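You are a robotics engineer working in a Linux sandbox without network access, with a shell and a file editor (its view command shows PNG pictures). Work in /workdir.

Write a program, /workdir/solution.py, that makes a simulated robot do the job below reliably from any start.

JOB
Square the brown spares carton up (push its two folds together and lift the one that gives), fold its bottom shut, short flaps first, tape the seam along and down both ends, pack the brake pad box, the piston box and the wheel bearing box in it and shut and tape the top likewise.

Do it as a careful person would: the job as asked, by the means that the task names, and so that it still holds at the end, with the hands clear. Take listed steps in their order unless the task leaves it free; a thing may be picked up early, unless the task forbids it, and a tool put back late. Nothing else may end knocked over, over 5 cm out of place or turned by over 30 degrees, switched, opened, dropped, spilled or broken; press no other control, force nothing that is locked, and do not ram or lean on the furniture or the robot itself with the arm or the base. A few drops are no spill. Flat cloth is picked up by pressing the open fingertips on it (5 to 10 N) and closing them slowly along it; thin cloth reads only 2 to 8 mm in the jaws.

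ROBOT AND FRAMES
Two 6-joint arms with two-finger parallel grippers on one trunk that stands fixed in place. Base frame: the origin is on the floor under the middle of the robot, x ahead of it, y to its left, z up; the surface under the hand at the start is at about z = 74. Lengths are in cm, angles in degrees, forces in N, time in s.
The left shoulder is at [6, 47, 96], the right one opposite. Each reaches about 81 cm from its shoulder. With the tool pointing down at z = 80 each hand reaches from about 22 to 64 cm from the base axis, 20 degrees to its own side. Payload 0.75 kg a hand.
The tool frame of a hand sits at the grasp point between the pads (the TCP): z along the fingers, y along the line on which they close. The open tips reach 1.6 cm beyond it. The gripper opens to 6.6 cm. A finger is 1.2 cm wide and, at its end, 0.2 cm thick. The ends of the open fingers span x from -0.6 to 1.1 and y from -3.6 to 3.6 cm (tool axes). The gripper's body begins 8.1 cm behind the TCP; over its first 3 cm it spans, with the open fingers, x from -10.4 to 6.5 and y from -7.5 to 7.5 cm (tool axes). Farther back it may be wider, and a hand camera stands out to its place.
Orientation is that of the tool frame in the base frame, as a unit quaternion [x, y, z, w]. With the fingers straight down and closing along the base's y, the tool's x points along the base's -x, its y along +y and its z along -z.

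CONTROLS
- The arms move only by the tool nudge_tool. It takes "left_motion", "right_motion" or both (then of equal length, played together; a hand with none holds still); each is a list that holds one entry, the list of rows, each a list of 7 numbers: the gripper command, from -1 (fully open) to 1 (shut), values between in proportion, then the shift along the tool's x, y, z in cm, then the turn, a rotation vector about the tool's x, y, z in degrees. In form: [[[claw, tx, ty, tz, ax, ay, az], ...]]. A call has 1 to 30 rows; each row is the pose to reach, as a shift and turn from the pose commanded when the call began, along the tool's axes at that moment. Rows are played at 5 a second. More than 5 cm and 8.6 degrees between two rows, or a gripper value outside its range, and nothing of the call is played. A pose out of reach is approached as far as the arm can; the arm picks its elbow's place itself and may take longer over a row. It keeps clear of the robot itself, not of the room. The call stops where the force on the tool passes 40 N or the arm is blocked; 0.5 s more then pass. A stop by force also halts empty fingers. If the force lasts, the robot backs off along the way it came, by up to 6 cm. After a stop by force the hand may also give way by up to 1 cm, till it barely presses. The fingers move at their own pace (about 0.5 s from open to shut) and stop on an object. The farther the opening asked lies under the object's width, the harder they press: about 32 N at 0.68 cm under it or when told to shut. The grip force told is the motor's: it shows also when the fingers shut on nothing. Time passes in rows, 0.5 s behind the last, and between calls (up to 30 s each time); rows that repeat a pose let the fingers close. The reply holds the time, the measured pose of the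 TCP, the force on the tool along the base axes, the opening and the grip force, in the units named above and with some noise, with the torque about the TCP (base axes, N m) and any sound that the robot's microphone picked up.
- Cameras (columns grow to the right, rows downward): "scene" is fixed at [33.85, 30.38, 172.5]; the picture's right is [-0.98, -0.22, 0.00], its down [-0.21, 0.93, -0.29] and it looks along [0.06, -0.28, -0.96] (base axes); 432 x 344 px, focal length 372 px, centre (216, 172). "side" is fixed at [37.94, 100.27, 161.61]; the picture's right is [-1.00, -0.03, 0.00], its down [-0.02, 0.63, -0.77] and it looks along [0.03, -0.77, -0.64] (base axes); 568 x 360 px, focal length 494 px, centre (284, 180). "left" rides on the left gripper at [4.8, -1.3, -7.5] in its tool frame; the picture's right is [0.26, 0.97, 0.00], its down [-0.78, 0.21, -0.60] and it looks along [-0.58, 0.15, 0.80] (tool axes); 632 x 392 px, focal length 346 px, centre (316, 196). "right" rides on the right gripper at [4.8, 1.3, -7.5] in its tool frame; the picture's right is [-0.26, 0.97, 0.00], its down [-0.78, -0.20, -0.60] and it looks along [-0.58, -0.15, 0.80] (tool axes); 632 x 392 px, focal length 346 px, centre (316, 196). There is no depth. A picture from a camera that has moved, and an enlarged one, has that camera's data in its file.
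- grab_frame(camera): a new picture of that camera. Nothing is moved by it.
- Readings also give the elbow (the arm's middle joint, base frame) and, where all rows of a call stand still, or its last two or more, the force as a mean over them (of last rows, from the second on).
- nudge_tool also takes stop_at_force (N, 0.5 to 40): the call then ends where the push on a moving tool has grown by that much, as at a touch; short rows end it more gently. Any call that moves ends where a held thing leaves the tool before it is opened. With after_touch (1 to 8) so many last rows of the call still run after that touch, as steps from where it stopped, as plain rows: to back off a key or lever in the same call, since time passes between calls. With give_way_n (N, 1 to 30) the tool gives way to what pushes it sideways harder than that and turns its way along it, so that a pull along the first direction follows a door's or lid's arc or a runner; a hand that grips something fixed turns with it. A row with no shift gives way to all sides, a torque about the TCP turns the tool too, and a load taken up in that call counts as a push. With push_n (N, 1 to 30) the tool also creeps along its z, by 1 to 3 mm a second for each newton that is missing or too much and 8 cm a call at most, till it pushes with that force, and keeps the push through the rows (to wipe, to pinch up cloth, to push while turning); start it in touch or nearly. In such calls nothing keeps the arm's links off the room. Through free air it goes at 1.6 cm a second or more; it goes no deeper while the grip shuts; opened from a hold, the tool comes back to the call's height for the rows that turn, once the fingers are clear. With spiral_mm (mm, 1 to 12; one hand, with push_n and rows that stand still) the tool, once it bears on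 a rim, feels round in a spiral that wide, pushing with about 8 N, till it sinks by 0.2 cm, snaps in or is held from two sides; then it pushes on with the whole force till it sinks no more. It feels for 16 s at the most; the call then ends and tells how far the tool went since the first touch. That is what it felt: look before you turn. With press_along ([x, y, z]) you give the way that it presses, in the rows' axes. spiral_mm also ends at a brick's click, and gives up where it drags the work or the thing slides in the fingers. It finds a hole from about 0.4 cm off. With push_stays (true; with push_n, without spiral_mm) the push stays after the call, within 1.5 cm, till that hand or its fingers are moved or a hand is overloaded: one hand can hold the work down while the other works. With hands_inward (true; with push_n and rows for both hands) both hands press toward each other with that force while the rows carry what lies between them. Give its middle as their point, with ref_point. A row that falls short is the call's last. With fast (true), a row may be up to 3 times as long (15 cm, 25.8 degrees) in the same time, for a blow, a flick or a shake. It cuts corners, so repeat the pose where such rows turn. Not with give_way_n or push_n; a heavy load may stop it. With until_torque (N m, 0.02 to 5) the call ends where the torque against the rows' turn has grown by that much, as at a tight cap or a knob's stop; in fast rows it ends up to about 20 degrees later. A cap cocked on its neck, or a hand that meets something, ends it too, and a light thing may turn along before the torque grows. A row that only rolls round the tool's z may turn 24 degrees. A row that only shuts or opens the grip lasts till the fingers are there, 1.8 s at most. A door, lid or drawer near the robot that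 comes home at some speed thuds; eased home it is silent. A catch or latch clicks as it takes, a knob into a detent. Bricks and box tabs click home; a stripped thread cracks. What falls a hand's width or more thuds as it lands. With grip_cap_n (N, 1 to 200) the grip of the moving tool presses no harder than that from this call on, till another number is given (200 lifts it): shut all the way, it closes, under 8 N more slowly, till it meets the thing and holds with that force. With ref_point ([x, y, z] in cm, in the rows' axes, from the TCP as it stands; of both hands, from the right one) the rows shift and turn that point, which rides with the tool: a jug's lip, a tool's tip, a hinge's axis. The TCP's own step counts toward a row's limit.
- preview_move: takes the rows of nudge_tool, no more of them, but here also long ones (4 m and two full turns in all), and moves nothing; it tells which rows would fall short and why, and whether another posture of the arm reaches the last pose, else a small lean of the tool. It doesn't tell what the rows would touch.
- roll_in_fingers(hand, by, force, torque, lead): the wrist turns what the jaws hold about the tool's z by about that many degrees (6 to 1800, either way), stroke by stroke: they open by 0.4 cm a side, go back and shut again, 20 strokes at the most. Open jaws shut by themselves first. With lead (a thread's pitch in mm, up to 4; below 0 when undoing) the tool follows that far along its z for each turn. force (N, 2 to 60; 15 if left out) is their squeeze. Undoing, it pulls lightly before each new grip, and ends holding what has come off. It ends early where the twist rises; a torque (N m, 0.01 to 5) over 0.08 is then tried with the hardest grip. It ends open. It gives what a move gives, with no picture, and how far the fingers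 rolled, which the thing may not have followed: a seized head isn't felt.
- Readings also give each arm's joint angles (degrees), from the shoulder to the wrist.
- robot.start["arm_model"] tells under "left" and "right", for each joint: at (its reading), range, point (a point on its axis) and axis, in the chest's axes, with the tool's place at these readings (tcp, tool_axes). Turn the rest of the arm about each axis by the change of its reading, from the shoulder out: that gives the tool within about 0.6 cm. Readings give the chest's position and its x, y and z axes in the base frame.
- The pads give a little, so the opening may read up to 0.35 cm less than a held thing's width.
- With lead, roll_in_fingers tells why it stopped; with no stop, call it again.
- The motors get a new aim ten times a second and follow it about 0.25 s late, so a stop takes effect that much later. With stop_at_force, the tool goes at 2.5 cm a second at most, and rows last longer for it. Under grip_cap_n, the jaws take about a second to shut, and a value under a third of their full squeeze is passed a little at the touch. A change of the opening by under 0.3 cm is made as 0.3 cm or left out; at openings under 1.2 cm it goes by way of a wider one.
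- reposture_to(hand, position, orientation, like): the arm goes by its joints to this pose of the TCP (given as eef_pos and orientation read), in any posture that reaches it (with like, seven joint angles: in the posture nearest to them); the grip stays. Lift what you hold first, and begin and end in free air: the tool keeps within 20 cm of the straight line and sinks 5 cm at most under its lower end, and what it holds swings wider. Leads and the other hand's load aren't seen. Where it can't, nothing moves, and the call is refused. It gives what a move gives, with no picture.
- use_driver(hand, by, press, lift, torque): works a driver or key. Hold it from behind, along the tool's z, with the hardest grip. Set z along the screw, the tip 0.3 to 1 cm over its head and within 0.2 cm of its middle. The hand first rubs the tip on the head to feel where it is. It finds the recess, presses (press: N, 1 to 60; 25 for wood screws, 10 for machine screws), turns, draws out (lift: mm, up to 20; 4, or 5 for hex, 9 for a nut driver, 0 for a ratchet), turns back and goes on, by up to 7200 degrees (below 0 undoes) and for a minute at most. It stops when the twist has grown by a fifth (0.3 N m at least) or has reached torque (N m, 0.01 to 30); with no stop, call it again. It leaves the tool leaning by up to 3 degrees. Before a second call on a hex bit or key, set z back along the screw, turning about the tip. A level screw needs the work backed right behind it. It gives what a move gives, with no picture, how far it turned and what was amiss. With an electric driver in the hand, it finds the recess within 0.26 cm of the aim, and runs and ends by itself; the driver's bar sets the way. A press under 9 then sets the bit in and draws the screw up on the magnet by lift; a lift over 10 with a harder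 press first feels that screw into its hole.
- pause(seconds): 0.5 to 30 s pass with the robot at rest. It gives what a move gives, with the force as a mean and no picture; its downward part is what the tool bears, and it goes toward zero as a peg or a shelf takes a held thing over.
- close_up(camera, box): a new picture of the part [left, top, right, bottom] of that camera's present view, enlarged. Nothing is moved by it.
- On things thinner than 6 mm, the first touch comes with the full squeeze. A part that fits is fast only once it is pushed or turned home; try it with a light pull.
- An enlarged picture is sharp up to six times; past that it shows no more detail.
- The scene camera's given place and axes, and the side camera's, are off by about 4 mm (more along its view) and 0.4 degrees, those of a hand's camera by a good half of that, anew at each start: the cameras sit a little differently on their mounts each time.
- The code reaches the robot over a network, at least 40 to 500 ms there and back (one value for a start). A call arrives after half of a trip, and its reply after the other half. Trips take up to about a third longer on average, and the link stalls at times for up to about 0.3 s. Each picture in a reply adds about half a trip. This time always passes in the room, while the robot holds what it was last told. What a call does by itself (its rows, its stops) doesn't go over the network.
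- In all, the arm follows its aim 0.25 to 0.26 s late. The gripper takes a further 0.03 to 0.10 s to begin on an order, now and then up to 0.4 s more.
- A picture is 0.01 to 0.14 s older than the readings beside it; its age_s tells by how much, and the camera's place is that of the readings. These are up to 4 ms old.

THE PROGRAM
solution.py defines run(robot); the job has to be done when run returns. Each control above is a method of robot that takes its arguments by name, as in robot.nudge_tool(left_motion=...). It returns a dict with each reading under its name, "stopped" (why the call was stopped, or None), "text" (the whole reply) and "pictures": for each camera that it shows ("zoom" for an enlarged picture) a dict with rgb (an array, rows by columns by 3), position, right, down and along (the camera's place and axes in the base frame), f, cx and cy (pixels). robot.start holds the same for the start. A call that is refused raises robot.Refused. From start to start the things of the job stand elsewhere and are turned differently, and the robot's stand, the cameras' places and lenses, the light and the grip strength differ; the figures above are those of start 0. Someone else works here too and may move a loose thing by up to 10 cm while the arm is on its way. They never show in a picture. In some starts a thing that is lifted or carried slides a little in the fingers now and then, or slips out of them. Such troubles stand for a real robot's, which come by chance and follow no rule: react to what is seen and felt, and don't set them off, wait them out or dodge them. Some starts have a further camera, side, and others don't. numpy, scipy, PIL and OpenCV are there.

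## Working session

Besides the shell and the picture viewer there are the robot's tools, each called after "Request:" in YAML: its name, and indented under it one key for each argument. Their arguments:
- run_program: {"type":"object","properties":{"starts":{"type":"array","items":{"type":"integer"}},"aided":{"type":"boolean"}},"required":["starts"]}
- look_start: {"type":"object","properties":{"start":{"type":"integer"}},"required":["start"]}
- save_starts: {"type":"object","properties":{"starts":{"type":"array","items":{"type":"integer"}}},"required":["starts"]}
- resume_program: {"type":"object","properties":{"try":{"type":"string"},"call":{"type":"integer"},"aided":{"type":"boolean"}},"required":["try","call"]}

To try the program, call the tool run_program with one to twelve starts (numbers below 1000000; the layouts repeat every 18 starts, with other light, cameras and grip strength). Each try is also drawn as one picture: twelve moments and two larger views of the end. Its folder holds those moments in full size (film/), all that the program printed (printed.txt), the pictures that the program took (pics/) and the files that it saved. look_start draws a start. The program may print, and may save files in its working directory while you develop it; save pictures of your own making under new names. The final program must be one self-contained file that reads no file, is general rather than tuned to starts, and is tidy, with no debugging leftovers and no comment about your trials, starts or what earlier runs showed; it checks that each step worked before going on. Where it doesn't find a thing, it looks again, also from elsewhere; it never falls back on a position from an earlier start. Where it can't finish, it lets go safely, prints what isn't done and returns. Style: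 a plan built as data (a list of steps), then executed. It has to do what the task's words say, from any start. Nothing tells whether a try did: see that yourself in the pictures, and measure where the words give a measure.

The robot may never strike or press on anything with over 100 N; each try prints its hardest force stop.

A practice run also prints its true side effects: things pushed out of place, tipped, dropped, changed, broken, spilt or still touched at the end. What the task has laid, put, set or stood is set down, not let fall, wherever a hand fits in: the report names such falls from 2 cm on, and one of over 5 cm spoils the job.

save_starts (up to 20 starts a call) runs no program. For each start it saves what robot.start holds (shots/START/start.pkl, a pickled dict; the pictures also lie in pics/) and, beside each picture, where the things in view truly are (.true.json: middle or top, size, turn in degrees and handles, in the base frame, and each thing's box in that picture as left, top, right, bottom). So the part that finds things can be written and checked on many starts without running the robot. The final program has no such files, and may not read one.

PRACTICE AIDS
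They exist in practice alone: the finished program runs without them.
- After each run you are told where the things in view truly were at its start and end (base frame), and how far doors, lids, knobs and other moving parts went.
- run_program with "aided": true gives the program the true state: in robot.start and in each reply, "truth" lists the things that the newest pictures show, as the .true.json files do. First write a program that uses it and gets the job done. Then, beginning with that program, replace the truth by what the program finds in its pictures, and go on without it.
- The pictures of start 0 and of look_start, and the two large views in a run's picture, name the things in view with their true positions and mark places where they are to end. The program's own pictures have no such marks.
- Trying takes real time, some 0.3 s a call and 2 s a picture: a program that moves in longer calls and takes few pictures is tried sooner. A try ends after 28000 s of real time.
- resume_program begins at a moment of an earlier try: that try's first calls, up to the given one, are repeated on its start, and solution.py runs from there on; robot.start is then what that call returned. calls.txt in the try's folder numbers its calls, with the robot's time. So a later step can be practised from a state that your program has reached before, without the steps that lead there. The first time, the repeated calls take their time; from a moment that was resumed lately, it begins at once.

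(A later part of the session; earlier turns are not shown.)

```bash
cd /workdir && cat src/j_job.py | sed -n 1,290p
```

```text
# --------------------------------------------------------------------------- the job
# Where the carton is worked on, chosen for the reach of both arms, and the room that it needs there.
TAPE_PLACE, PACK_PLACE = spot_at(39.7, -15.8, -100, LEVEL), spot_at(40.5, 0.5, -90, LEVEL)
WORK_PLACE = Block(vec(41, -12, LEVEL), np.eye(3), vec(14, 23.5, 9))
# Where the hand goes in the carton with each box: its place, direction and lean, and how it takes the box.
Slot = namedtuple('Slot', 'along across direction lean first_lean ahead depth on')
SLOTS = {BRAKE: Slot(-5, 3.1, 126, 32, 26, 2.2, -0.15, None), PISTON: Slot(5.5, 2.7, 47, 27, 27, 0.8, 0, None),
         BEARING: Slot(-5, 3.1, 126, 32, 32, 1.7, 0.3, BRAKE)}
FLOOR, LOWEST = 0.75, 5.4                   # heights of the carton's inner floor, and of the TCP as deep as the hand fits in


def gap_between(points, blocks):
    """The least level distance of the points from the blocks."""
    return min((np.linalg.norm(np.maximum(np.abs((points - middle) @ axes) - half, 0), axis=1).min()
                for middle, axes, half in blocks), default=np.inf)


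def footprint(spot, size):
    return spot.holds([np.mgrid[-0.5:0.5:5j, -0.5:0.5:3j, 0:1:2j].reshape(3, -1).T * size])[0]


class Job(Watcher):
    """The steps of the job. Each looks first, does what is still to do, and checks the result."""

    def __init__(self, robot):
        super().__init__(robot)
        self.fold_push = 15                 # N; more after a try in which the fold did not give

    def both(self, stages, **options):
        self.move({hand: [stage[hand] for stage in stages] for hand in HANDS}, **options)

    def ready_both(self, stages):
        self.get_ready({hand: [stage[hand] for stage in stages] for hand in HANDS}, CARTON)
        self.confirm(self.carton, *HANDS)

    @property
    def body(self):
        """The middle of the standing carton's walls."""
        return self.carton.spot.raised(MIDDLES[self.carton.form.stance])

    @property
    def flat_place(self):
        """Where the carton is opened: far enough from the gun to leave the right hand room."""
        return spot_at(40.5, max(-9.5, self.gun.spot.middle[1] + 39.5), -90, LEVEL)

    # ------------------------------------------------------------------ moving the carton
    def bring(self, goal):
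        for play in (1.3, 1.6, 2, 2.5):
            self.see(self.carton)
            if self.carton.spot.near(goal, play, 3 * play):
                return
            if self.carton.form.stance == LYING:
                self.drag(goal)
            elif self.carton.form.stance == BOTTOM_UP:
                self.carry(goal, self.carton.form, (MIDDLES[BOTTOM_UP],) * 2, lift=1.5)
            else:
                self.carry(goal, self.carton.form, (6.5, 6.5), lean=65)
        raise Trouble('the carton could not be brought to its place')

    def drag(self, goal):
        """Slides the lying carton over the table, pressed flat: with both hands, or with the right where the left does not reach."""
        start, high, paths = self.carton.spot, 15 * sin(self.carton.form.wall), {}
        for hand, point in (('right', (5, 0)), ('left', (-16, -6))):
            at, pull = partial(on_flat, point), 2.5 * unit(goal.at(*point) - start.at(*point))
            ways = [at(start, 11 + high / 2), at(start, 1), at(start), at(start, 0, -4 * Z), at(start, 0, -8 * Z),
                    *[at(start.toward(goal, share), 0, pull - 8 * Z) for share in np.linspace(0.05, 1, 6)], at(goal), at(goal, 5 + high)]
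            if hand == 'right' or self.can(hand, ways, CARTON):
                paths[hand] = ways
        self.get_ready(paths, CARTON)
        self.confirm(self.carton, *paths)
        self.move({hand: ways[1:4] for hand, ways in paths.items()}, speed=1.1, hold=2)
        felt = {hand: (self.arms[hand].point(TIP) - ways[3].p) * Z for hand, ways in paths.items()}
        for part in (slice(4, -2), slice(-2, None)):
            self.move({hand: [way._replace(p=way.p + felt[hand]) for way in ways[part]] for hand, ways in paths.items()},
                      speed=1.1, spin=3, hold=1)
        self.put(self.carton, goal)

    def carry(self, goal, form, heights, rolls=(0, 0), lift=0, lean=86):
        """Takes the carton between both hands to the goal, rolling it about its length on the way."""
        start = self.carton.spot

        def at(share, up, gap=0, push=6):
            height, roll = (a + share * (b - a) for a, b in (heights, rolls))
            return between_hands(start.toward(goal, share), height + up, roll, gap, push, lean)

        take = [at(0, 0, 3.5, 0), at(0, 0, 1, 0), at(0, 0, 0, 0), at(0, 0)]
        bring = [at(share, lift) for share in np.linspace(0, 1, 7)]
        leave = [at(1, 0.1), at(1, 0.1, 0, 0), at(1, 0.1, 3.5, 0)]
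        self.ready_both(take + bring + leave)
        self.both(take[1:], speed=0.7, hold=3)
        self.both(bring, speed=1.5, spin=5)
        self.put(self.carton, goal, form)
        self.both(leave[:1], speed=0.8, hold=1)
        self.both(leave[1:], speed=0.8)

    def square(self):
        """Opens the flat carton by its two folds, and creases it past square so that it stays open."""
        self.see(self.carton)
        if self.carton.form.wall >= SQUARE:
            return
        self.clear_work_place()
        self.bring(self.flat_place)
        hinge = self.lift_fold()
        self.both([past_square(hinge, 0)], spin=3)
        self.mark('pin')
        self.both([past_square(hinge, angle) for angle in (5, 10, 20, 30, 37, 43)], speed=0.5, hold=3, stop_at_force=20)
        self.mark('past')
        self.both([past_square(hinge, angle, 1) for angle in (35, 25, 15, 5, 0)], speed=1.5)
        self.move({'left': [Way(hinge.at(-25.3, 0, 1.5), at=LEAD)]}, speed=1.5)
        self.move({'right': [Way(hinge.at(up=18), at=LEAD)]}, speed=1)
        self.put(self.carton, Spot(hinge.at(-9.2), hinge.along), Form(LYING, 80))
        self.locate(self.carton)
        if self.carton.form.wall < SQUARE:
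            raise Trouble('the carton has not stayed square')

    def lift_fold(self):
        """Pushes the folds together and lifts the right one till the short walls stand. Returns the foot of the right wall."""
        spot, wall = self.carton.spot, self.carton.form.wall
        front, wall = Spot(spot.at(-7.5 * cos(wall)), spot.along), max(FLAT, wall - 6)

        def pushing(angle, share=1):
            return at_folds(front, angle, share * np.interp(angle, [8, 16, 30, 40, 88], [self.fold_push, 11, 8, 6, 1]))

        come = [at_folds(front, wall, 0, gap, lift) for gap, lift in ((2, 4), (1.3, 0.5), (0.6, 0.1), (0.4, 0))]
        middle = max(30, wall + 15)
        begin, rise = ([pushing(angle) for angle in np.linspace(*ends, 7)[1:]] for ends in ((wall + 6, middle), (middle, 88)))
        self.ready_both(come + begin + rise)
        self.both(come[1:2], speed=1.2)
        self.both(come[2:], speed=0.4)
        self.both([pushing(wall, share) for share in np.linspace(0.1, 1, 10)], hold=1)
        self.mark('push')
        self.both([pushing(wall + 3), pushing(wall + 6)], speed=0.2)
        self.mark('give')
        self.both(begin, speed=0.6)
        self.mark('mid')
        left, right = (self.arms[hand].point(LEAD) for hand in HANDS)
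        if not -2.5 < np.linalg.norm(right - left) - np.linalg.norm(begin[-1]['right'].p - begin[-1]['left'].p) < 1:
            self.fold_push += 3
            self.both([pushing(wall + 6, 0.4), pushing(wall, 0.1), *come[1::-1]], speed=0.6)
            raise Trouble('the fold has not given')
        self.both(rise, speed=0.8)
        self.mark('risen')
        return Spot(vec(*self.arms['left'].point(LEAD)[:2], LEVEL) + 21.3 * front.along, front.along)

    def stand_up(self):
        self.see(self.carton)
        if self.carton.form.stance == LYING:
            self.carry(PACK_PLACE, Form(BOTTOM_UP), (7.7, MIDDLES[BOTTOM_UP]), (0, 90), lift=5.5)
            self.locate(self.carton)

    def turn_over(self):
        self.see(self.carton)
        if self.carton.form.stance == BOTTOM_UP:
            self.carry(PACK_PLACE, Form(UPRIGHT), (8.9, 8.9), (-90, 90), lift=4.5)
            self.locate(self.carton)

    # ------------------------------------------------------------------ folding
    def fold(self):
        """Folds the short flaps in, and the long ones over them."""
        self.see(self.carton)
        for flaps, crease in (('shorts', self.crease_shorts), ('front', partial(self.crease, -1)), ('back', partial(self.crease, 1))):
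            if not getattr(self.carton.form, flaps):
                self.bring(PACK_PLACE)
                crease()
                if not self.rule_out(self.locate(self.carton), **{flaps: 0}):
                    self.reshape(**{flaps: 0})
                    raise Trouble('the flaps have not stayed folded')

    def reshape(self, **angles):
        self.put(self.carton, self.carton.spot, self.carton.form._replace(**angles))

    def crease_shorts(self):
        """Folds both short flaps in at once under spread fingertips, which keep the carton square."""
        at = partial(on_short_flaps, self.body, 0)
        come = [at(0, 5.5, lift, push, wall=self.carton.form.wall) for lift, push in ((4.5, 0), (1.5, 0), (0, 0), (-0.1, 1.5))]
        crease = [at(angle, reach, 0, 18 / reach) for angle, reach in
                  ((6, 5.5), (20, 5.5), (35, 5.5), (50, 5.2), (65, 4.7), (80, 4.3), (95, 4), (105, 4))]
        leave = [at(90, 4), at(65, 4, 1), at(45, 3, 2), at(90, -4, 4.5)]
        self.ready_both(come + crease + leave)
        self.both(come[1:2], speed=0.8)
        self.both(come[2:] + crease[:2], speed=0.3)
        self.mark('shorts20')
        self.both(crease[2:], speed=0.6, hold=5)
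        self.mark('shorts')
        self.both(leave, speed=1.2)
        self.reshape(wall=90, shorts=PRESSED)

    def crease(self, flap):
        """Holds the short flaps down and creases one long flap over them."""
        at, shorts = partial(on_short_flaps, self.body, flap), self.carton.form.shorts
        come = [at(90, -4, 4), at(shorts, 3.3, 1.5), at(shorts + 5, 3.3), at(92, 2.8, 0, 4)]
        down = partial(at, 100, 2.5, 0, 6)
        crease = [down(roll) for roll in range(0, 81, 10)] + [down(80, gap) for gap in (6.2, 5.7, 5.2, 4.8, 4.4)]
        leave = [down(80, 5.5), down(80), down(40), down(), at(90, 2.5, 1.5), at(90, -4, 3.5)]
        self.ready_both(come + crease + leave)
        self.both(come[1:], speed=0.7)
        self.mark('astride')
        self.both(crease, speed=0.8, spin=5, hold=3)
        self.both(leave, speed=1.2)
        self.reshape(shorts=85, **{'front' if flap < 0 else 'back': CREASED})

    def shut_flaps(self):
        """Presses both long flaps flat at once; the left hand stays to hold them."""
        body = self.body

        def at(angle, lift=0, push=0):
            (left, down), (right, force) = (on_long_flap(body, flap, along, 5.5, angle, lift, push) for flap, along in ((-1, 0), (1, 3)))
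            return {'left': holding(body)._replace(p=left, force=down), 'right': Way(right, leaning(-body.along, 45), SHUT, force, PAD)}

        come = [at(25, 4), at(28, 0.8)]
        press = [at(angle, 0, push) for angle, push in ((31, 0.5), (40, 1.3), (52, 2.3), (65, 3.3), (78, 4), (90, 5))]
        hold = [holding(body, across=2, lift=0.5, push=3), holding(body, across=2, push=8), holding(body)]
        leave = [at(90, lift)['right'] for lift in (0, 3, 8)]
        self.ready_both(come + press + [{'left': left, 'right': right} for left, right in zip(hold, leave)])
        self.both(come[1:], speed=1.2)
        self.both(press, speed=0.6)
        self.mark('pressed')
        self.move({'left': hold}, speed=0.6, hold=1)
        self.move({'right': leave}, speed=1.5)
        self.reshape(front=90, back=90)
        if not self.shows_shut(self.locate(self.carton, self.end_views())):
            raise Trouble('the flaps are not held shut')

    def shows_shut(self, views):
        return self.carton.form.front == 90 and all(self.rule_out(views, back=angle) for angle in (CREASED, PRESSED))

    def end_views(self):
        """Low pictures of the carton's ends by the hands that are free."""
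        body = self.body
        return [view for hand, side in SIDES.items() for view in self.views_from(
            hand, (self.viewpoint(hand, body.at(-side * far, -aside, up), body.at(-side * 7, 0, 4), spin)
                   for far, aside, up in ((32, 6, 22), (28, 8, 26), (24, 8, 28)) for spin in (0, 40, -40)))]

    # ------------------------------------------------------------------ taping
    def tape(self):
        """Lays one strip up one end, along the seam and down the other end."""
        if self.carton.form.back == 90 and self.tape_shows():
            return
        self.see(self.gun)
        self.bring(TAPE_PLACE)
        self.shut_flaps()
        self.take_gun()
        self.start_strip()
        self.end_strip()
        self.return_gun()
        self.move({'left': [holding(self.body, -2, 0.5, 0, 0), holding(self.body, -2, 0, 9, 0)]}, speed=1.5)
        if not self.tape_shows():
            raise Trouble('the tape does not hold the seam and both ends')

    def roller(self, *place, **options):
        return with_roller(self.arms['right'].hold, self.body, *place, **options)

    def take_gun(self):
        """Lifts the gun by its handle, so that it swings down in the fingers and hangs from them."""
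        arm, at = self.arms['right'], partial(on_gun, self.gun.spot, GRIP)
        come = [at(0, 4, 7)._replace(claw=OPEN), at(0, 4, 0.2)]
        rise = [at(tilt, 4 + tilt / 2, 0.2) for tilt in (10, 20, 30, 40, 50, 58)] + [at(58, 34, 6)]
        self.get_ready({'right': come + rise}, GUN)
        self.confirm(self.gun, 'right')
        self.grasp('right', self.gun, self.gun.spot, come[1], 2.1, 200)
        arm.load = GUN_MASS / 2, np.zeros(3)
        self.move({'right': rise}, speed=1.8)
        arm.hold = Hold(self.gun, PINCH, 95)
        lean = 34
        for _ in range(4):
            self.see_gun()
            lack = PIVOT - arm.hold.pivot
            if lack < 3:
                return
            lean += min(lack, 18)
            self.move({'right': [at(58, lean, lean / 2 - 11)]}, spin=2, hold=2)
            arm.hold = arm.hold.moved(0, 0, min(lack, 18))
        raise Trouble('the tape gun does not hang as it should')

    def see_gun(self):
        arm = self.arms['right']
        self.see_hold('right')
        arm.load = GUN_MASS, arm.hold.points(GUN_MIDDLE)

    def return_gun(self):
        """Stands the gun on its nose and lays it down; it creeps back as it sinks, to where it lay."""
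        arm, spot = self.arms['right'], self.gun.spot
        lean = min(arm.hold.pivot - 64, 46)

        def at(share, lift=0.2):
            grip = share * (arm.hold.pinch - PIN @ arm.hold.axes) + (1 - share) * (GRIP - X)
            tilt = share * (arm.hold.pivot - lean)
            return on_gun(spot._replace(middle=spot.at(1.5)), grip, tilt, np.interp(tilt, [0, 64], [4, lean]), lift)
```

```bash
cd /workdir && cat src/j_job.py | sed -n 290,540p
```

```text
        self.get_ready({'right': [at(1, 7), at(1, 1)]}, 'table')
        with suppress(Trouble):
            self.see_gun()
        self.move({'right': [at(1, 1)]}, speed=1.5, spin=4)
        arm.load = GUN_MASS / 2, np.zeros(3)
        self.move({'right': [at(share) for share in np.linspace(0.88, 0, 8)]}, speed=1.5)
        self.release('right', spot, at(0, 8))

    def start_strip(self):
        """Sticks the tape to the left end and rolls it up and along the seam."""
        roller, hold = self.roller, partial(holding, self.body)
        self.move({'right': [roller(26, 0, 20, across=7), roller(15, 3, 35, across=9), roller(0, 3, 45, across=11),
                             roller(-14, 3, 45, across=9), roller(-15.5, 2, 38)]})
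        self.see_gun()
        self.move({'right': [roller(-14.2, -1, 28), roller(-13.2, -5.4, 15)]}, speed=1.5)
        self.settle('right')
        self.mark('wall')
        self.heard = ''
        self.move({'right': [roller(-11.85, up, 15, (push, 0)) for up, push in ((-5.4, 0), (-5.1, 4), (-4.8, 7.5))]}, speed=0.4, hold=4)
        self.mark('stick')
        self.move({'right': [roller(-11.85, -4, 17, (6.5, 1.5)), roller(-11.85, -1.6, 22, (5.5, 1.5))]}, speed=0.4)
        self.mark('up')
        self.move({'right': [roller(-11.85, -0.3, 24, (3.5, 1.5)), roller(-11.6, 1, 24, (2.5, 0.5)), roller(-10.6, 1.2, 24, (2, -0.5)),
                             roller(-8.4, 1, 24, (2, -2.5))]}, speed=0.3)
        self.mark('edge')
        self.check_tape()
        self.move({'left': [Way(None), hold(0, 0.5, 0.8, 0), hold(0, -6.2, 0.8, 0), hold(0, -6.2, 0, 11)]}, speed=1)
        self.move({'right': [roller(along, 1, slant, (3.5, -push))
                             for along, slant, push in ((-7.5, 24, 3), (-6, 24, 7), (0, 27, 7), (8, 34, 7))]}, speed=0.6)
        self.mark('top')
        self.check_tape()

    def check_tape(self):
        if 'rip' not in self.heard.split('snap')[-1]:
            raise Trouble('the tape does not come off the roll')

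    def end_strip(self):
        """Rolls the tape over the right edge and down that end, and cuts it there."""
        roller, hold = self.roller, partial(holding, self.body)
        self.move({'left': [hold(0, -6.2, 0, 0), hold(0, -6.2, 1, 0), hold(-2, 0.5, 1, 0), hold(-2, 0.5)]}, speed=1)
        self.move({'right': [roller(9.5, 1, 40, (3.5, -7)), roller(11, 1, 44, (2.5, -3)), roller(13.2, 1, 48, (1, 0)),
                             roller(13.2, -0.8, 54)]}, speed=0.4, spin=2)
        self.mark('off')
        self.settle('right')
        self.move({'right': [roller(11.85, -1.3, 54), roller(11.85, -1.3, 54, (-5, -1))]}, speed=0.4, hold=2)
        self.mark('over')
        self.heard, depth, arm = '', 4, self.arms['right']
        for slant in (54, 50, 44, 38, 30):
            self.move({'right': [roller(11.85, -depth, slant, (-5, -1.5))]}, speed=0.4, spin=2)
            self.mark(f'down{slant}')
            if 'snap' in self.heard:
                break
            depth += np.clip(arm.point(arm.at)[2] - self.body.at(up=5.25 - 5.5)[2], 0, 1.5)
        self.move({'right': [roller(11.85, -depth, slant), roller(14.5, -depth + 0.5, slant), roller(19, 1, 25)]}, speed=1)

    def tape_shows(self):
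        """Tells whether the carton's flaps are shut under a strip that runs along the seam and down each end."""
        views = self.locate(self.carton, self.end_views())
        body = self.body

        def contrast(view, along, up):
            """How much stronger the colour is on the strip's track than on the card beside it; glare may wash it out."""
            points = vec([body.at(along, across, up) for across in (-3.4, 3.4, -1.7, -0.9, 0.9, 1.7)])
            strength = cv2.remap(cv2.blur(view.tints[1], (3, 3)), np.float32(view.pixels(points)), None, cv2.INTER_LINEAR)[0]
            faced = up > 5 or (view.place - body.middle) @ body.along / along > 1.5
            return strength[2:].max() / strength[:2].max() if faced and strength[:2].min() > 0.07 else 0

        track = [(along, 5.3) for along in range(-10, 11, 2)] + list(product((-10.9, 10.9), (4.3, 2.5, 0.6)))
        self.last_shares = [max(contrast(view, *point) for view in views) for point in track]
        return self.shows_shut(views) and all(any(contrast(view, *point) > 1.45 for view in views) for point in track)

    # ------------------------------------------------------------------ boxes
    def grasp(self, hand, thing, spot, way, width, squeeze):
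        arm = self.arms[hand]
        self.move({hand: [way]}, speed=1.5)
        self.move({hand: [Way(None, claw=SHUT)]}, hold=5, grip_cap_n=squeeze)
        if abs(self.width(hand) - width) > 0.6:
            raise Trouble(f'the fingers have not closed on the {thing.name}')
        p, R = arm.pose
        arm.hold = Hold(thing, (p + R @ PIN - spot.middle) @ spot.axes * (1, 0, 1), heading((-R[2, 2], -R[2, 0])))
        del self.blocks[thing.name]

    def release(self, hand, spot, away, claw=OPEN):
        arm = self.arms[hand]
        thing, arm.hold, arm.load = arm.hold.thing, None, None
        self.move({hand: [Way(None, claw=claw)]}, hold=4)
        self.put(thing, spot)
        self.move({hand: [away._replace(claw=claw)]}, speed=1.5)

    def pick(self, hand, box, spot, ways):
        self.get_ready({hand: ways}, box.name)
        self.confirm(box, hand)
        self.grasp(hand, box, spot, ways[1], box.form[1], 15)
        self.move({hand: ways[2:]}, speed=1.5)

    def set_down(self, hand, spot):
        """Sets the held box on the table, level."""
        arm = self.arms[hand]

        def at(lift):
            R = spot.axes @ arm.hold.axes.T
            return Way(spot.at(*arm.hold.pinch + lift * Z), R, at=PIN)

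        self.get_ready({hand: [at(5), at(0)]}, 'table')
        with suppress(Trouble):
            self.see_hold(hand)
        down = at(-0.05)
        self.move({hand: [at(1.5), down]}, speed=1, hold=1)
        self.release(hand, spot, down._replace(p=down.p - 6 * down.R[:, 2] + Z))

    def can(self, hand, ways, *skip):
        with suppress(NoRoom):
            return self.posture_for(hand, ways, skip, 3) is not None
        return False

    def into_carton(self, box, spot, height=LOWEST):
        slot = SLOTS[box.name]
        R = leaning(about_z(slot.direction) @ spot.along, slot.lean)
        return [Way(spot.at(slot.along, slot.across, up), R) for up in (19 + box.form[2], height)]

    def packing_grasps(self, box, spot, carton):
        """Hands and ways that take a box standing at the spot as its place in the carton needs."""
        slot, grasps, blocks = SLOTS[box.name], [], self.blocks
        self.blocks = {**blocks, CARTON: blocks_round(carton, Carton.shape_of(Form(UPRIGHT)))}
        for hand in HANDS:
            for end in spot.both_ways:
                ways = on_box(end, slot.first_lean, min(slot.ahead, box.form[0] / 4), box.form[2] - slot.depth)
                if self.can(hand, ways, box.name) and self.can(hand, self.into_carton(box, carton), CARTON, *BOXES):
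                    grasps.append((hand, end, ways))
        self.blocks = blocks
        return grasps

    def in_the_way(self, spot, size, more=0):
        track = [block for share in (0, 0.33, 0.67, 1)
                 for block in blocks_round(self.carton.spot.toward(self.flat_place, share), [np.vstack(self.carton.shape)])]
        left_hand = Block(self.flat_place.at(-26.5, 0.5), np.eye(3), vec(5.5, 10, 9))
        return gap_between(footprint(spot, size), [WORK_PLACE, left_hand, *track]) < 0.5 + more

    def clear_work_place(self):
        """Sets aside the boxes that stand where the carton and the hands have to go."""
        boxes = sorted((self.things[name] for name in BOXES), key=lambda box: -box.spot.middle[1])
        for box in boxes:
            if self.in_the_way(box.spot, box.form):
                self.see(box)
                self.set_aside(box, lambda spot: not self.in_the_way(spot, box.form, 1))

    def set_aside(self, box, allowed):
        """Moves a box to an allowed spot from which it can be packed. One hand may pass it to the other by way of the table."""
        def final(hand, spot):
            return allowed(spot) and self.packing_grasps(box, spot, PACK_PLACE)

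        def passing(hand, spot):
            return any(self.can(OTHER[hand], on_box(end, 20, 0, box.form[2] - 2), box.name) for end in spot.both_ways)

        for tilts in ([0], [-9, 9], [-17, 17]):
            if self.shift(box, tilts, final) or self.shift(box, tilts, passing) and self.shift(box, [0], final):
                return
        raise Trouble(f'there is no way to set the {box.name} aside')

    def shift(self, box, tilts, suits):
        """Moves a box to the nearest free spot that suits. Tells whether there was one."""
        height, grasps = max(2.3, box.form[2] - 1.2), {}
        for ahead, lean, hand, end, tilt in product((0, -box.form[0] / 4), (20, 35, 5, 48), HANDS, box.spot.both_ways, tilts):
            if self.can(hand, ways := on_box(end, lean, ahead, height, tilt), box.name):
                grasps.setdefault((hand, lean), (end, ahead, ways))
        for spot in self.free_spots(box) if grasps else []:
            for (hand, lean), (end, ahead, ways) in grasps.items():
                if self.can(hand, on_box(spot, lean, ahead, height), box.name):
                    if not suits(hand, spot):
                        break
                    self.pick(hand, box, end, ways)
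                    self.set_down(hand, spot)
                    self.locate(box)
                    return True
        return False

    def free_spots(self, box):
        """Spots of the table with room for a box, the nearest and roomiest first."""
        others = [block for name, blocks in self.blocks.items() if name not in ('table', 'platform', box.name) for block in blocks]
        places = sorted(((x, y) for x in range(24, 65, 2) for y in range(-40, 60, 2)),
                        key=lambda place: np.linalg.norm(place - box.spot.middle[:2]))
        for room in (3, 1.5):
            for x, y in places:
                for direction in (-30, 0, -60, 30, -90, 60, 90):
                    spot = spot_at(x, y, direction, LEVEL)
                    points = footprint(spot, box.form)
                    if gap_between(points, others) > room and self.table_round(points) > room:
                        yield spot

    def pack(self, name):
        box, slot = self.things[name], SLOTS[name]
        self.bring(PACK_PLACE)
        if not box.fresh and self.lies_in_carton(box):
            return
        self.see(box)
        if not self.packing_grasps(box, box.spot, self.carton.spot):
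            self.set_aside(box, lambda spot: True)
        grasps = self.packing_grasps(box, box.spot, self.carton.spot)
        if not grasps:
            raise Trouble(f'the {name} cannot be taken as the carton needs')
        hand, end, ways = grasps[0]
        arm = self.arms[hand]
        self.pick(hand, box, end, ways)
        self.get_ready({hand: self.into_carton(box, self.carton.spot)}, CARTON, 'table')
        slide, _, swing = self.see_hold(hand)
        if abs(slide) > 1 or abs(swing) > 12:
            raise Trouble(f'the {name} has slid in the fingers')
        below = -(arm.hold.points(box.shape[0]) @ arm.pose_of(arm.aim)[1].T)[:, 2].min()
        floor = FLOOR + (self.things[slot.on].form[2] if slot.on else 0)
        above, down = self.into_carton(box, self.carton.spot, max(LOWEST, floor + below))
        self.move({hand: [down]}, speed=1.2, hold=2)
        self.release(hand, self.carton.spot, above, max(OPEN, claw_for(self.width(hand) + 1)))
        del self.blocks[name]
        if not self.lies_in_carton(box):
            raise Trouble(f'the {name} does not show in the carton')

    def lies_in_carton(self, box):
        views = self.locate(self.carton)
        inside = self.carton.spot.holds([CORNERS * (10, 7, 4) + 5 * Z])
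        return max((likeness(view, box.colours)[cover(view, inside) > 0] > 0.5).sum() for view in views) > 400

    # ------------------------------------------------------------------ ending
    def withdraw(self):
        for hand in HANDS:
            self.stand_back(hand)

    def recover(self):
        """Puts down what the hands hold, and takes them away from the work."""
        for thing in self.things.values():
            thing.fresh = False
        for hand in reversed(HANDS):
            arm = self.arms[hand]
            self.move({hand: [Way(None)]}, hold=6)
            if arm.hold and self.width(hand) < 1:
                self.put(arm.hold.thing, arm.hold.thing.spot)
                arm.hold = arm.load = None
            self.back_off(hand)
            if arm.hold and arm.hold.thing is self.gun:
                self.return_gun()
            elif arm.hold:
                self.set_down(hand, arm.hold.thing.spot)

    def back_off(self, hand):
        """Takes a hand that is close to something a little way off, in the direction that frees it most."""
        arm, clearance = self.arms[hand], self.gauge(hand, ['table'])
        p, R = arm.pose_of(arm.aim)
        shifts = [3 * unit(shift) for shift in (-R[:, 2], Z, *(Z + about_z(angle) @ X * 2 for angle in range(0, 360, 45)))]
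        ends = [(q, shift) for shift in shifts if (q := arm.nearest(p + shift, R, arm.aim)) is not None and arm.room(q) > 2]
        if ends and self.gauge(hand)(arm.aim) < 2:
            self.move({hand: [Way(p + max(ends, key=lambda end: min(3, clearance(end[0])))[1])]}, speed=1)
```

```bash
cd /workdir && cat src/e_fit.py src/f_look.py src/g_things.py
```

```text
# --------------------------------------------------------------------------- fitting shapes to pictures
# Hue, its tolerance, and the least strength of colour with which a pixel counts.
COLOURS = {'card': (3, 11, 0.07), 'tape': (1, 10, 0.2), 'red': (-26, 13, 0.06), 'yellow': (21, 8, 0.1), 'blue': (186, 22, 0.07)}
PLAY = cv2.getStructuringElement(cv2.MORPH_ELLIPSE, (35, 35))   # how far an outline may be off, in pixels


def cover(view, hulls):
    """The pixels that the convex hulls cover."""
    mask = np.zeros(view.rgb.shape[:2], np.uint8)
    for hull in hulls:
        points = np.clip(view.pixels(hull), -2000, 2000)
        cv2.fillConvexPoly(mask, cv2.convexHull(np.int32(np.round(16 * points))), 1, shift=4)
    return mask


def likeness(view, colours):
    """For each pixel from 1, has one of the colours, over 0, cannot tell, to -1, has not."""
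    hue, strength, light = view.tints
    score = np.full(hue.shape, -1, np.float32)
    for colour in colours:
        middle, spread, least = COLOURS[colour]
        fits = np.abs(wrap(hue - middle)) < spread + 0.3 / (strength + 0.01)
        level = np.maximum(least, 0.45 * cv2.dilate(np.float32(strength * fits * (light > 0.2)), np.ones((5, 5))))
        score = np.maximum(score, np.where(fits, np.clip((strength / level - 1) * 2.5, -1, 1), -1))
    return np.float32(score * np.clip((light - 0.1) / 0.1, 0, 1))


def redness(view):
    """Scores for the red of the gun's handle, which hold even in the hand's shadow."""
    red, green, blue = np.moveaxis(cv2.GaussianBlur(np.float32(view.rgb), (0, 0), 1), -1, 0)
    return np.clip(12 * ((red - green - np.maximum(green - blue, 0)) / (red + green + blue + 12) - 0.2), -1, 1)


def filled(score):
    """The scores with each patch of colour filled out to its convex outline, over print and labels."""
    joined = cv2.morphologyEx(np.uint8(score > 0.5), cv2.MORPH_OPEN, np.ones((2, 2)))
    for outline in cv2.findContours(cv2.dilate(joined, np.ones((3, 3))), cv2.RETR_EXTERNAL, cv2.CHAIN_APPROX_SIMPLE)[0]:
        inside = cv2.fillConvexPoly(np.zeros_like(joined), cv2.convexHull(outline), 1)
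        score[cv2.erode(inside, np.ones((5, 5))) > 0] = 1
    return score


def patches(score):
    """The middles of the largest patches of a colour."""
    _, _, stats, middles = cv2.connectedComponentsWithStats(np.uint8(score > 0.5))
    return [middles[k] for k in 1 + np.argsort(-stats[1:, cv2.CC_STAT_AREA])[:3] if stats[k, cv2.CC_STAT_AREA] > 200]


def merit(scores, masks):
    return sum(cv2.sumElems(cv2.copyTo(score, mask))[0] for score, mask in zip(scores, masks))


class Fit:
    """The values with which the masks of a shape, one for each picture of scores, cover its colour best."""

    def __init__(self, scores, masks, guess, steps, doubt=lambda *values: 0):
        self.scores, self.masks, self.values, self.doubt = scores, masks, vec(*guess), doubt
        for size in (4, 1, 0.3):
            simplex = self.values + size * np.vstack([np.zeros(len(steps)), np.diag(steps)])
            self.values = minimize(lambda values: -self.merit(values), self.values, method='Nelder-Mead',
                                   options={'initial_simplex': simplex, 'xatol': 0.1 * size, 'fatol': 1e9, 'maxfev': 250}).x
        self.best = self.merit(self.values)

    def merit(self, values):
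        return merit(self.scores, self.masks(*values)) - self.doubt(*values)

    @cached_property
    def misfit(self):
        """The share of the pixels near the outline that speak against it."""
        wrong = told = 1.0
        for score, mask in zip(self.scores, self.masks(*self.values)):
            inside = cv2.morphologyEx(mask, cv2.MORPH_CLOSE, np.ones((5, 5)))
            near, far = (cv2.morphologyEx(inside, cv2.MORPH_GRADIENT, np.ones((n, n))) > 0 for n in (5, 17))
            agreed = (score * (2.0 * inside - 1))[far & ~near]
            wrong, told = wrong - agreed[agreed < 0].sum(), told + np.abs(agreed).sum()
        return wrong / told

    def firmness(self, changes):
        """The least number of pixels that speak against changing any one value by that much."""
        return min(self.best - self.merit(self.values + way * change) for change in np.diag(changes) for way in (-1, 1))

# --------------------------------------------------------------------------- looking
LEVEL = 74.0                                # the table top
FINGER_HULLS = vec([(x, y, z) for z, xs, ys in ((1.8, (-0.1, 1.2), (-0.1, 0.4)), (-4.6, (-2.9, 2.6), (0.3, 2.3))) for x in xs for y in ys],
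                   [(x, y, z) for z in (-4.4, -6.6) for x in (-2.9, 2.55) for y in (-0.2, 3)])
# Camera places, for the left hand, and turns about the line of sight from which the arms are calibrated.
SIGHTINGS = ([(26, 14, 112, 0), (36, 26, 104, 35), (36, 12, 122, -30)],
             [(20, 12, 97, 100), (42, 14, 110, -110), (24, 32, 120, 150), (28, 20, 104, -150)],
             [(30, 10, 104, -70), (22, 24, 108, 70), (40, 22, 118, 130), (28, 12, 120, -140)])


def board_through(points, dice):
    """The block round the leaning board on which most of the points lie."""
    points, best = points[(points[:, 2] > LEVEL + 2) & (np.linalg.norm(points - (60, 0, LEVEL), axis=1) < 70)], []
    for a, b, c in points[dice.integers(len(points), size=(400, 3))]:
        normal = cross(b - a, c - a)
        if 0.2 < abs(normal[2]) / (np.linalg.norm(normal) + 1e-9) < 0.8:
            best = max(best, points[np.abs((points - a) @ unit(normal)) < 0.5], key=len)
    if len(best) < 40:
        raise Trouble('the leaflet was not seen')
    best = best[np.linalg.norm(best - np.median(best, axis=0), axis=1) < 25]
    axes = frame(np.linalg.svd(best - best.mean(0), full_matrices=False)[2][2], y=Z)
    low, high = (best @ axes).min(0), (best @ axes).max(0)
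    return Block(axes @ (low + high) / 2, axes, (high - low) / 2 * (1, 1, 0) + (3, 3, 0.4))


class Looker(Mover):
    """Takes pictures with the hand cameras, and calibrates the arms by them."""

    def __init__(self, robot):
        super().__init__(robot)
        self.lens = {hand: View(arm, robot.start['pictures'][hand]).on_hand for hand, arm in self.arms.items()}
        self.blocks['unknown'] = [Block(vec(50, 0, 77), np.eye(3), vec(32, 90, 6))]
        self.blocks['leaflet'] = [Block(vec(78, 0, 88), turn(Y, 25), vec(16, 90, 20))]

    def snap(self, hand):
        """A picture, with masks for what the robot hides and for what lies behind the work."""
        view = View(self.arms[hand], self.robot.grab_frame(camera=hand)['pictures'][hand])
        p, R = view.tool
        fingers = FINGER_HULLS + self.width(hand) / 2 * Y
        other = self.arms[OTHER[hand]]
        balls = [(middle, radius) for middle, radius in zip(*balls_of(other, other.joints, other.claw))
                 if (middle - view.place) @ view.axes[:, 2] > radius]
        view.hidden = cover(view, [p + hull * (1, side, 1) @ R.T for hull in fingers for side in (1, -1)]
                            + [middle + CORNERS * (radius, radius, 0) @ view.axes.T for middle, radius in balls])
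        rows, columns = np.indices(view.hidden.shape)
        ground = view.on_level(np.c_[columns.ravel(), rows.ravel()], LEVEL).reshape(*rows.shape, 3)
        view.backdrop = cover(view, hulls_of(self.blocks['leaflet'])) | (np.abs(ground[..., :2] - (45, 0)) > (35, 85)).any(-1)
        return view

    def viewpoint(self, hand, place, target, spin=0):
        """The camera at that place, with the target in the part of the picture that the fingers leave free."""
        sight = unit(target - place)
        down = turn(sight, spin) @ (unit((target - self.arms[hand].shoulder) * (1, 1, 0)) + Z)
        at, axes = self.lens[hand]
        return Way(place, frame(sight, y=down) @ (axes @ turn(X, 12)).T, OPEN, at=at)

    def views_from(self, hand, viewpoints):
        """A picture from the first of the viewpoints that the hand, if idle, can get to, as a list of one or none."""
        for way in [] if self.arms[hand].hold or self.arms[hand].force.any() else viewpoints:
            with suppress(NoRoom):
                goal = self.posture_for(hand, [way], room=10)
                if self.gauge(hand, claw=OPEN)(goal) > 2.5:
                    self.travel(hand, goal, OPEN)
                    self.glide(hand, goal)
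                    return [self.snap(hand)]
        return []

    def views_over(self, hand, target, height=42, back=13, swing=0):
        """A picture from above the target, from the side of the hand's shoulder."""
        toward = about_z(swing) @ unit((self.arms[hand].shoulder - target) * (1, 1, 0))
        return self.views_from(hand, (self.viewpoint(hand, target + (back + more) * toward + (height - less) * Z, target, spin)
                                      for more, less in ((0, 0), (6, 2), (12, 4), (20, 6), (-6, 0), (28, 8))
                                      for spin in (0, 50, -50, 180)))

    def calibrate(self):
        """Finds the errors of both arms' readings from many pictures of the leaflet, and where that stands."""
        for hand, arm in self.arms.items():
            for lift in (4, 8, 2):
                with suppress(self.robot.Refused):
                    self.swing(hand, arm.aim - vec(0, lift, 0, 0, 0, 0))
                    break
        target, views = vec(70, -10, 86), []
        for sightings in SIGHTINGS:
            for hand, side in SIDES.items():
                for x, y, z, spin in sightings:
                    views += self.views_from(hand, (self.viewpoint(hand, vec(x - out, (y + out) * side, z), target, spin + more)
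                                                    for out in (0, 4, 8) for more in (0, 25, -25)))
            bundle = Bundle(views)
            commanded = [arm.aim - arm.offset for arm in self.arms.values()]
            miss = bundle.adjust(list(self.arms.values()))
            for arm, q in zip(self.arms.values(), commanded):
                arm.aim = q + arm.offset
            target = np.median(bundle.points, axis=0)
            useful = [view.arm.name for view, count in zip(views, np.bincount(bundle.view)) if count > 60]
            if miss < 0.15 and min(map(useful.count, HANDS)) >= 6:
                self.blocks['leaflet'] = [board_through(bundle.points, self.dice)]
                return
        raise Trouble('the arms could not be calibrated')

# --------------------------------------------------------------------------- the things of the job
CARTON, GUN, BRAKE, PISTON, BEARING = 'carton', 'tape gun', 'brake pad box', 'piston box', 'wheel bearing box'
BOXES = {BRAKE: ('red', (9, 5, 3)), PISTON: ('blue', (7.5, 5.4, 5.2)), BEARING: ('yellow', (8, 4.6, 2.8))}
LYING, BOTTOM_UP, UPRIGHT = 'lying', 'bottom up', 'upright'
MIDDLES = {BOTTOM_UP: 12.55, UPRIGHT: 5.35}         # height of the middle of the standing carton's walls
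FLAT, SQUARE = 2, 68                                # the angle between the walls: of the flat carton, and the least that will do
CREASED, PRESSED = 28, 51                           # to where a flap springs back, from creasing and from lying flat

# The gun lies on its side plate. Its axes run from the handle to the roller, to the side of the roll, and up.
GUN_MASS, GUN_MIDDLE, ROLLER = 0.4, vec(11, 1.5, 2.9), vec(23.75, -3.55, 2.9)
HANDLE = [CORNERS * (6.5, 1, 1.6) + (0.5, 0, 2.9), CORNERS * (0.75, 1, 0.85) + (6.25, 0, 1.15)]
PLATE = vec(*[(u, v, w) for u, v in ((5.5, -1.3), (5.5, 4), (20, 4), (22, -2.7)) for w in (0, 0.3)])
ROLL = [vec(*[(u, v, w) for u, v in outline for w in (0.5, 5.3)]) for outline in
        ([(13 + 5 * cos(a), 2.95 + 5 * sin(a)) for a in range(0, 360, 15)], [(16.6, 6.4), (23, -4.2)])]
PIN = vec(1.2, 0, 0.9)                              # the point of the pads about which a held thing swings
PINCH = vec(1, 0, 0.9)                              # the point of the hanging gun that lies there

# The carton's stance, the angle between its walls, and the angles by which its upper flaps are folded in.
Form = namedtuple('Form', 'stance wall shorts front back', defaults=(90, 0, 0, 0))


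class Thing:
    """Something of the job, as it was last seen. Its form is what may differ about its shape, a list of convex hulls."""
    directions = range(-180, 180, 20)       # in which it is sought
    firmness = 150                          # the least number of pixels that have to pin it down

    def __init__(self, name, colours, form):
        self.name, self.colours, self.form, self.spot = name, colours, form, None
        self.fresh = False                  # whether it was left alone since it was seen

    @property
    def shape(self):
        return self.shape_of(self.form)


class Carton(Thing):
    directions = range(-160, -10, 20)

    @staticmethod
    @lru_cache(None)
    def shape_of(form):
        slant = 7.5 * vec(cos(form.wall), sin(form.wall), 0)
        folds = [-10.5 * X - slant, 10.5 * X - slant, 10.5 * X + slant, -10.5 * X + slant]
        walls, flaps = [], []
        for k, (angle, half) in enumerate(((form.front, 5.05), (form.shorts, 4.7), (form.back, 5.05), (form.shorts, 4.7))):
            start, end = folds[k], folds[(k + 1) % 4]
            along = unit(end - start)
            out, foot = cross(along, Z), 5.35 if form.stance == UPRIGHT else half + 7.5
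            walls.append(vec(*[fold + up * Z + face * out for fold in (start, end) for up in (-foot, half) for face in (0, 0.35)]))
            flap, normal = Z * cos(angle) - out * sin(angle), Z * sin(angle) + out * cos(angle)
            flaps.append(vec(*[edge + 0.17 * out + half * Z + reach * flap + face * normal
                               for edge in (start + 0.1 * along, end - 0.1 * along) for reach in (0, 7.5) for face in (-0.17, 0.17)]))
        if form.stance == LYING:
            return [hull[:, [0, 2, 1]] + (0.35 + slant[1]) * Z for hull in walls + flaps]
        return [hull + MIDDLES[form.stance] * Z for hull in [np.vstack(walls), *flaps]]

    @staticmethod
    def variants(form):
        if form.stance == LYING:
            return [form._replace(wall=wall) for wall in (FLAT, 7, 13, 22, 32, 44, 56, 68, 80, 90)]
        changes = [dict.fromkeys(flaps, angle) for flaps in (['front'], ['back'], ['front', 'back']) for angle in (0, CREASED, PRESSED)]
        changes += [{'shorts': angle} for angle in (0, PRESSED, 85)]
        changes += [{'wall': wall} for wall in (45, 60, 72, 82, 90, 100) if form.stance == BOTTOM_UP and not form.shorts]
        return [form._replace(**change) for change in changes]


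class Gun(Thing):
    balls = vec(*[(u, 0, 2.9, 1.9) for u in (-4.5, -1.5, 1.5, 4.5)], (8, 0, 1.4, 2.6), (17, -1, 1.4, 2.6), (20, -2, 1.4, 2.2),
                *[(13 + 2.6 * cos(a), 2.95 + 2.6 * sin(a), 2.9, 3.2) for a in range(0, 360, 60)],
                *[(23, -3, w, 1.7) for w in (1.3, 2.9, 4.5)])

    def shape_of(self, form):
        return HANDLE + ROLL

    def variants(self, form):
        return []


class Box(Thing):
    """Its form is its length, width and height as it stands: on its bottom, its side or its end."""
    directions, firmness = range(0, 180, 30), 20

    @property
    def balls(self):
        length, width, height = self.form
        return vec(*[(u * length, 0, height / 2, math.hypot(width, height) / 2) for u in (-0.3, 0, 0.3)])

    def shape_of(self, form):
        return [(CORNERS + Z) * form / 2]

    def variants(self, form):
        length, width, height = BOXES[self.name][1]
        return [(length, width, height), (width, height, length)] + [(length, height, width)] * (width - height > 0.5)


class Hold(namedtuple('Hold', 'thing pinch pivot')):
    """How a thing sits in the fingers: its own point that the pads pinch, and the angle by which it has swung down."""

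    @cached_property
    def axes(self):
        return leaning(X, self.pivot).T

    def points(self, own):
        """Points of the thing in the tool's axes."""
        return PIN + (own - self.pinch) @ self.axes.T

    def moved(self, along, up, swing):
        return Hold(self.thing, self.pinch + (along, 0, up), self.pivot + swing)

    @cached_property
    def balls(self):
        return np.c_[self.points(self.thing.balls[:, :3]), self.thing.balls[:, 3]]


def blocks_round(spot, hulls):
    return [Block(spot.at(*(hull.max(0) + hull.min(0)) / 2), spot.axes, np.ptp(hull, axis=0) / 2) for hull in hulls]
```

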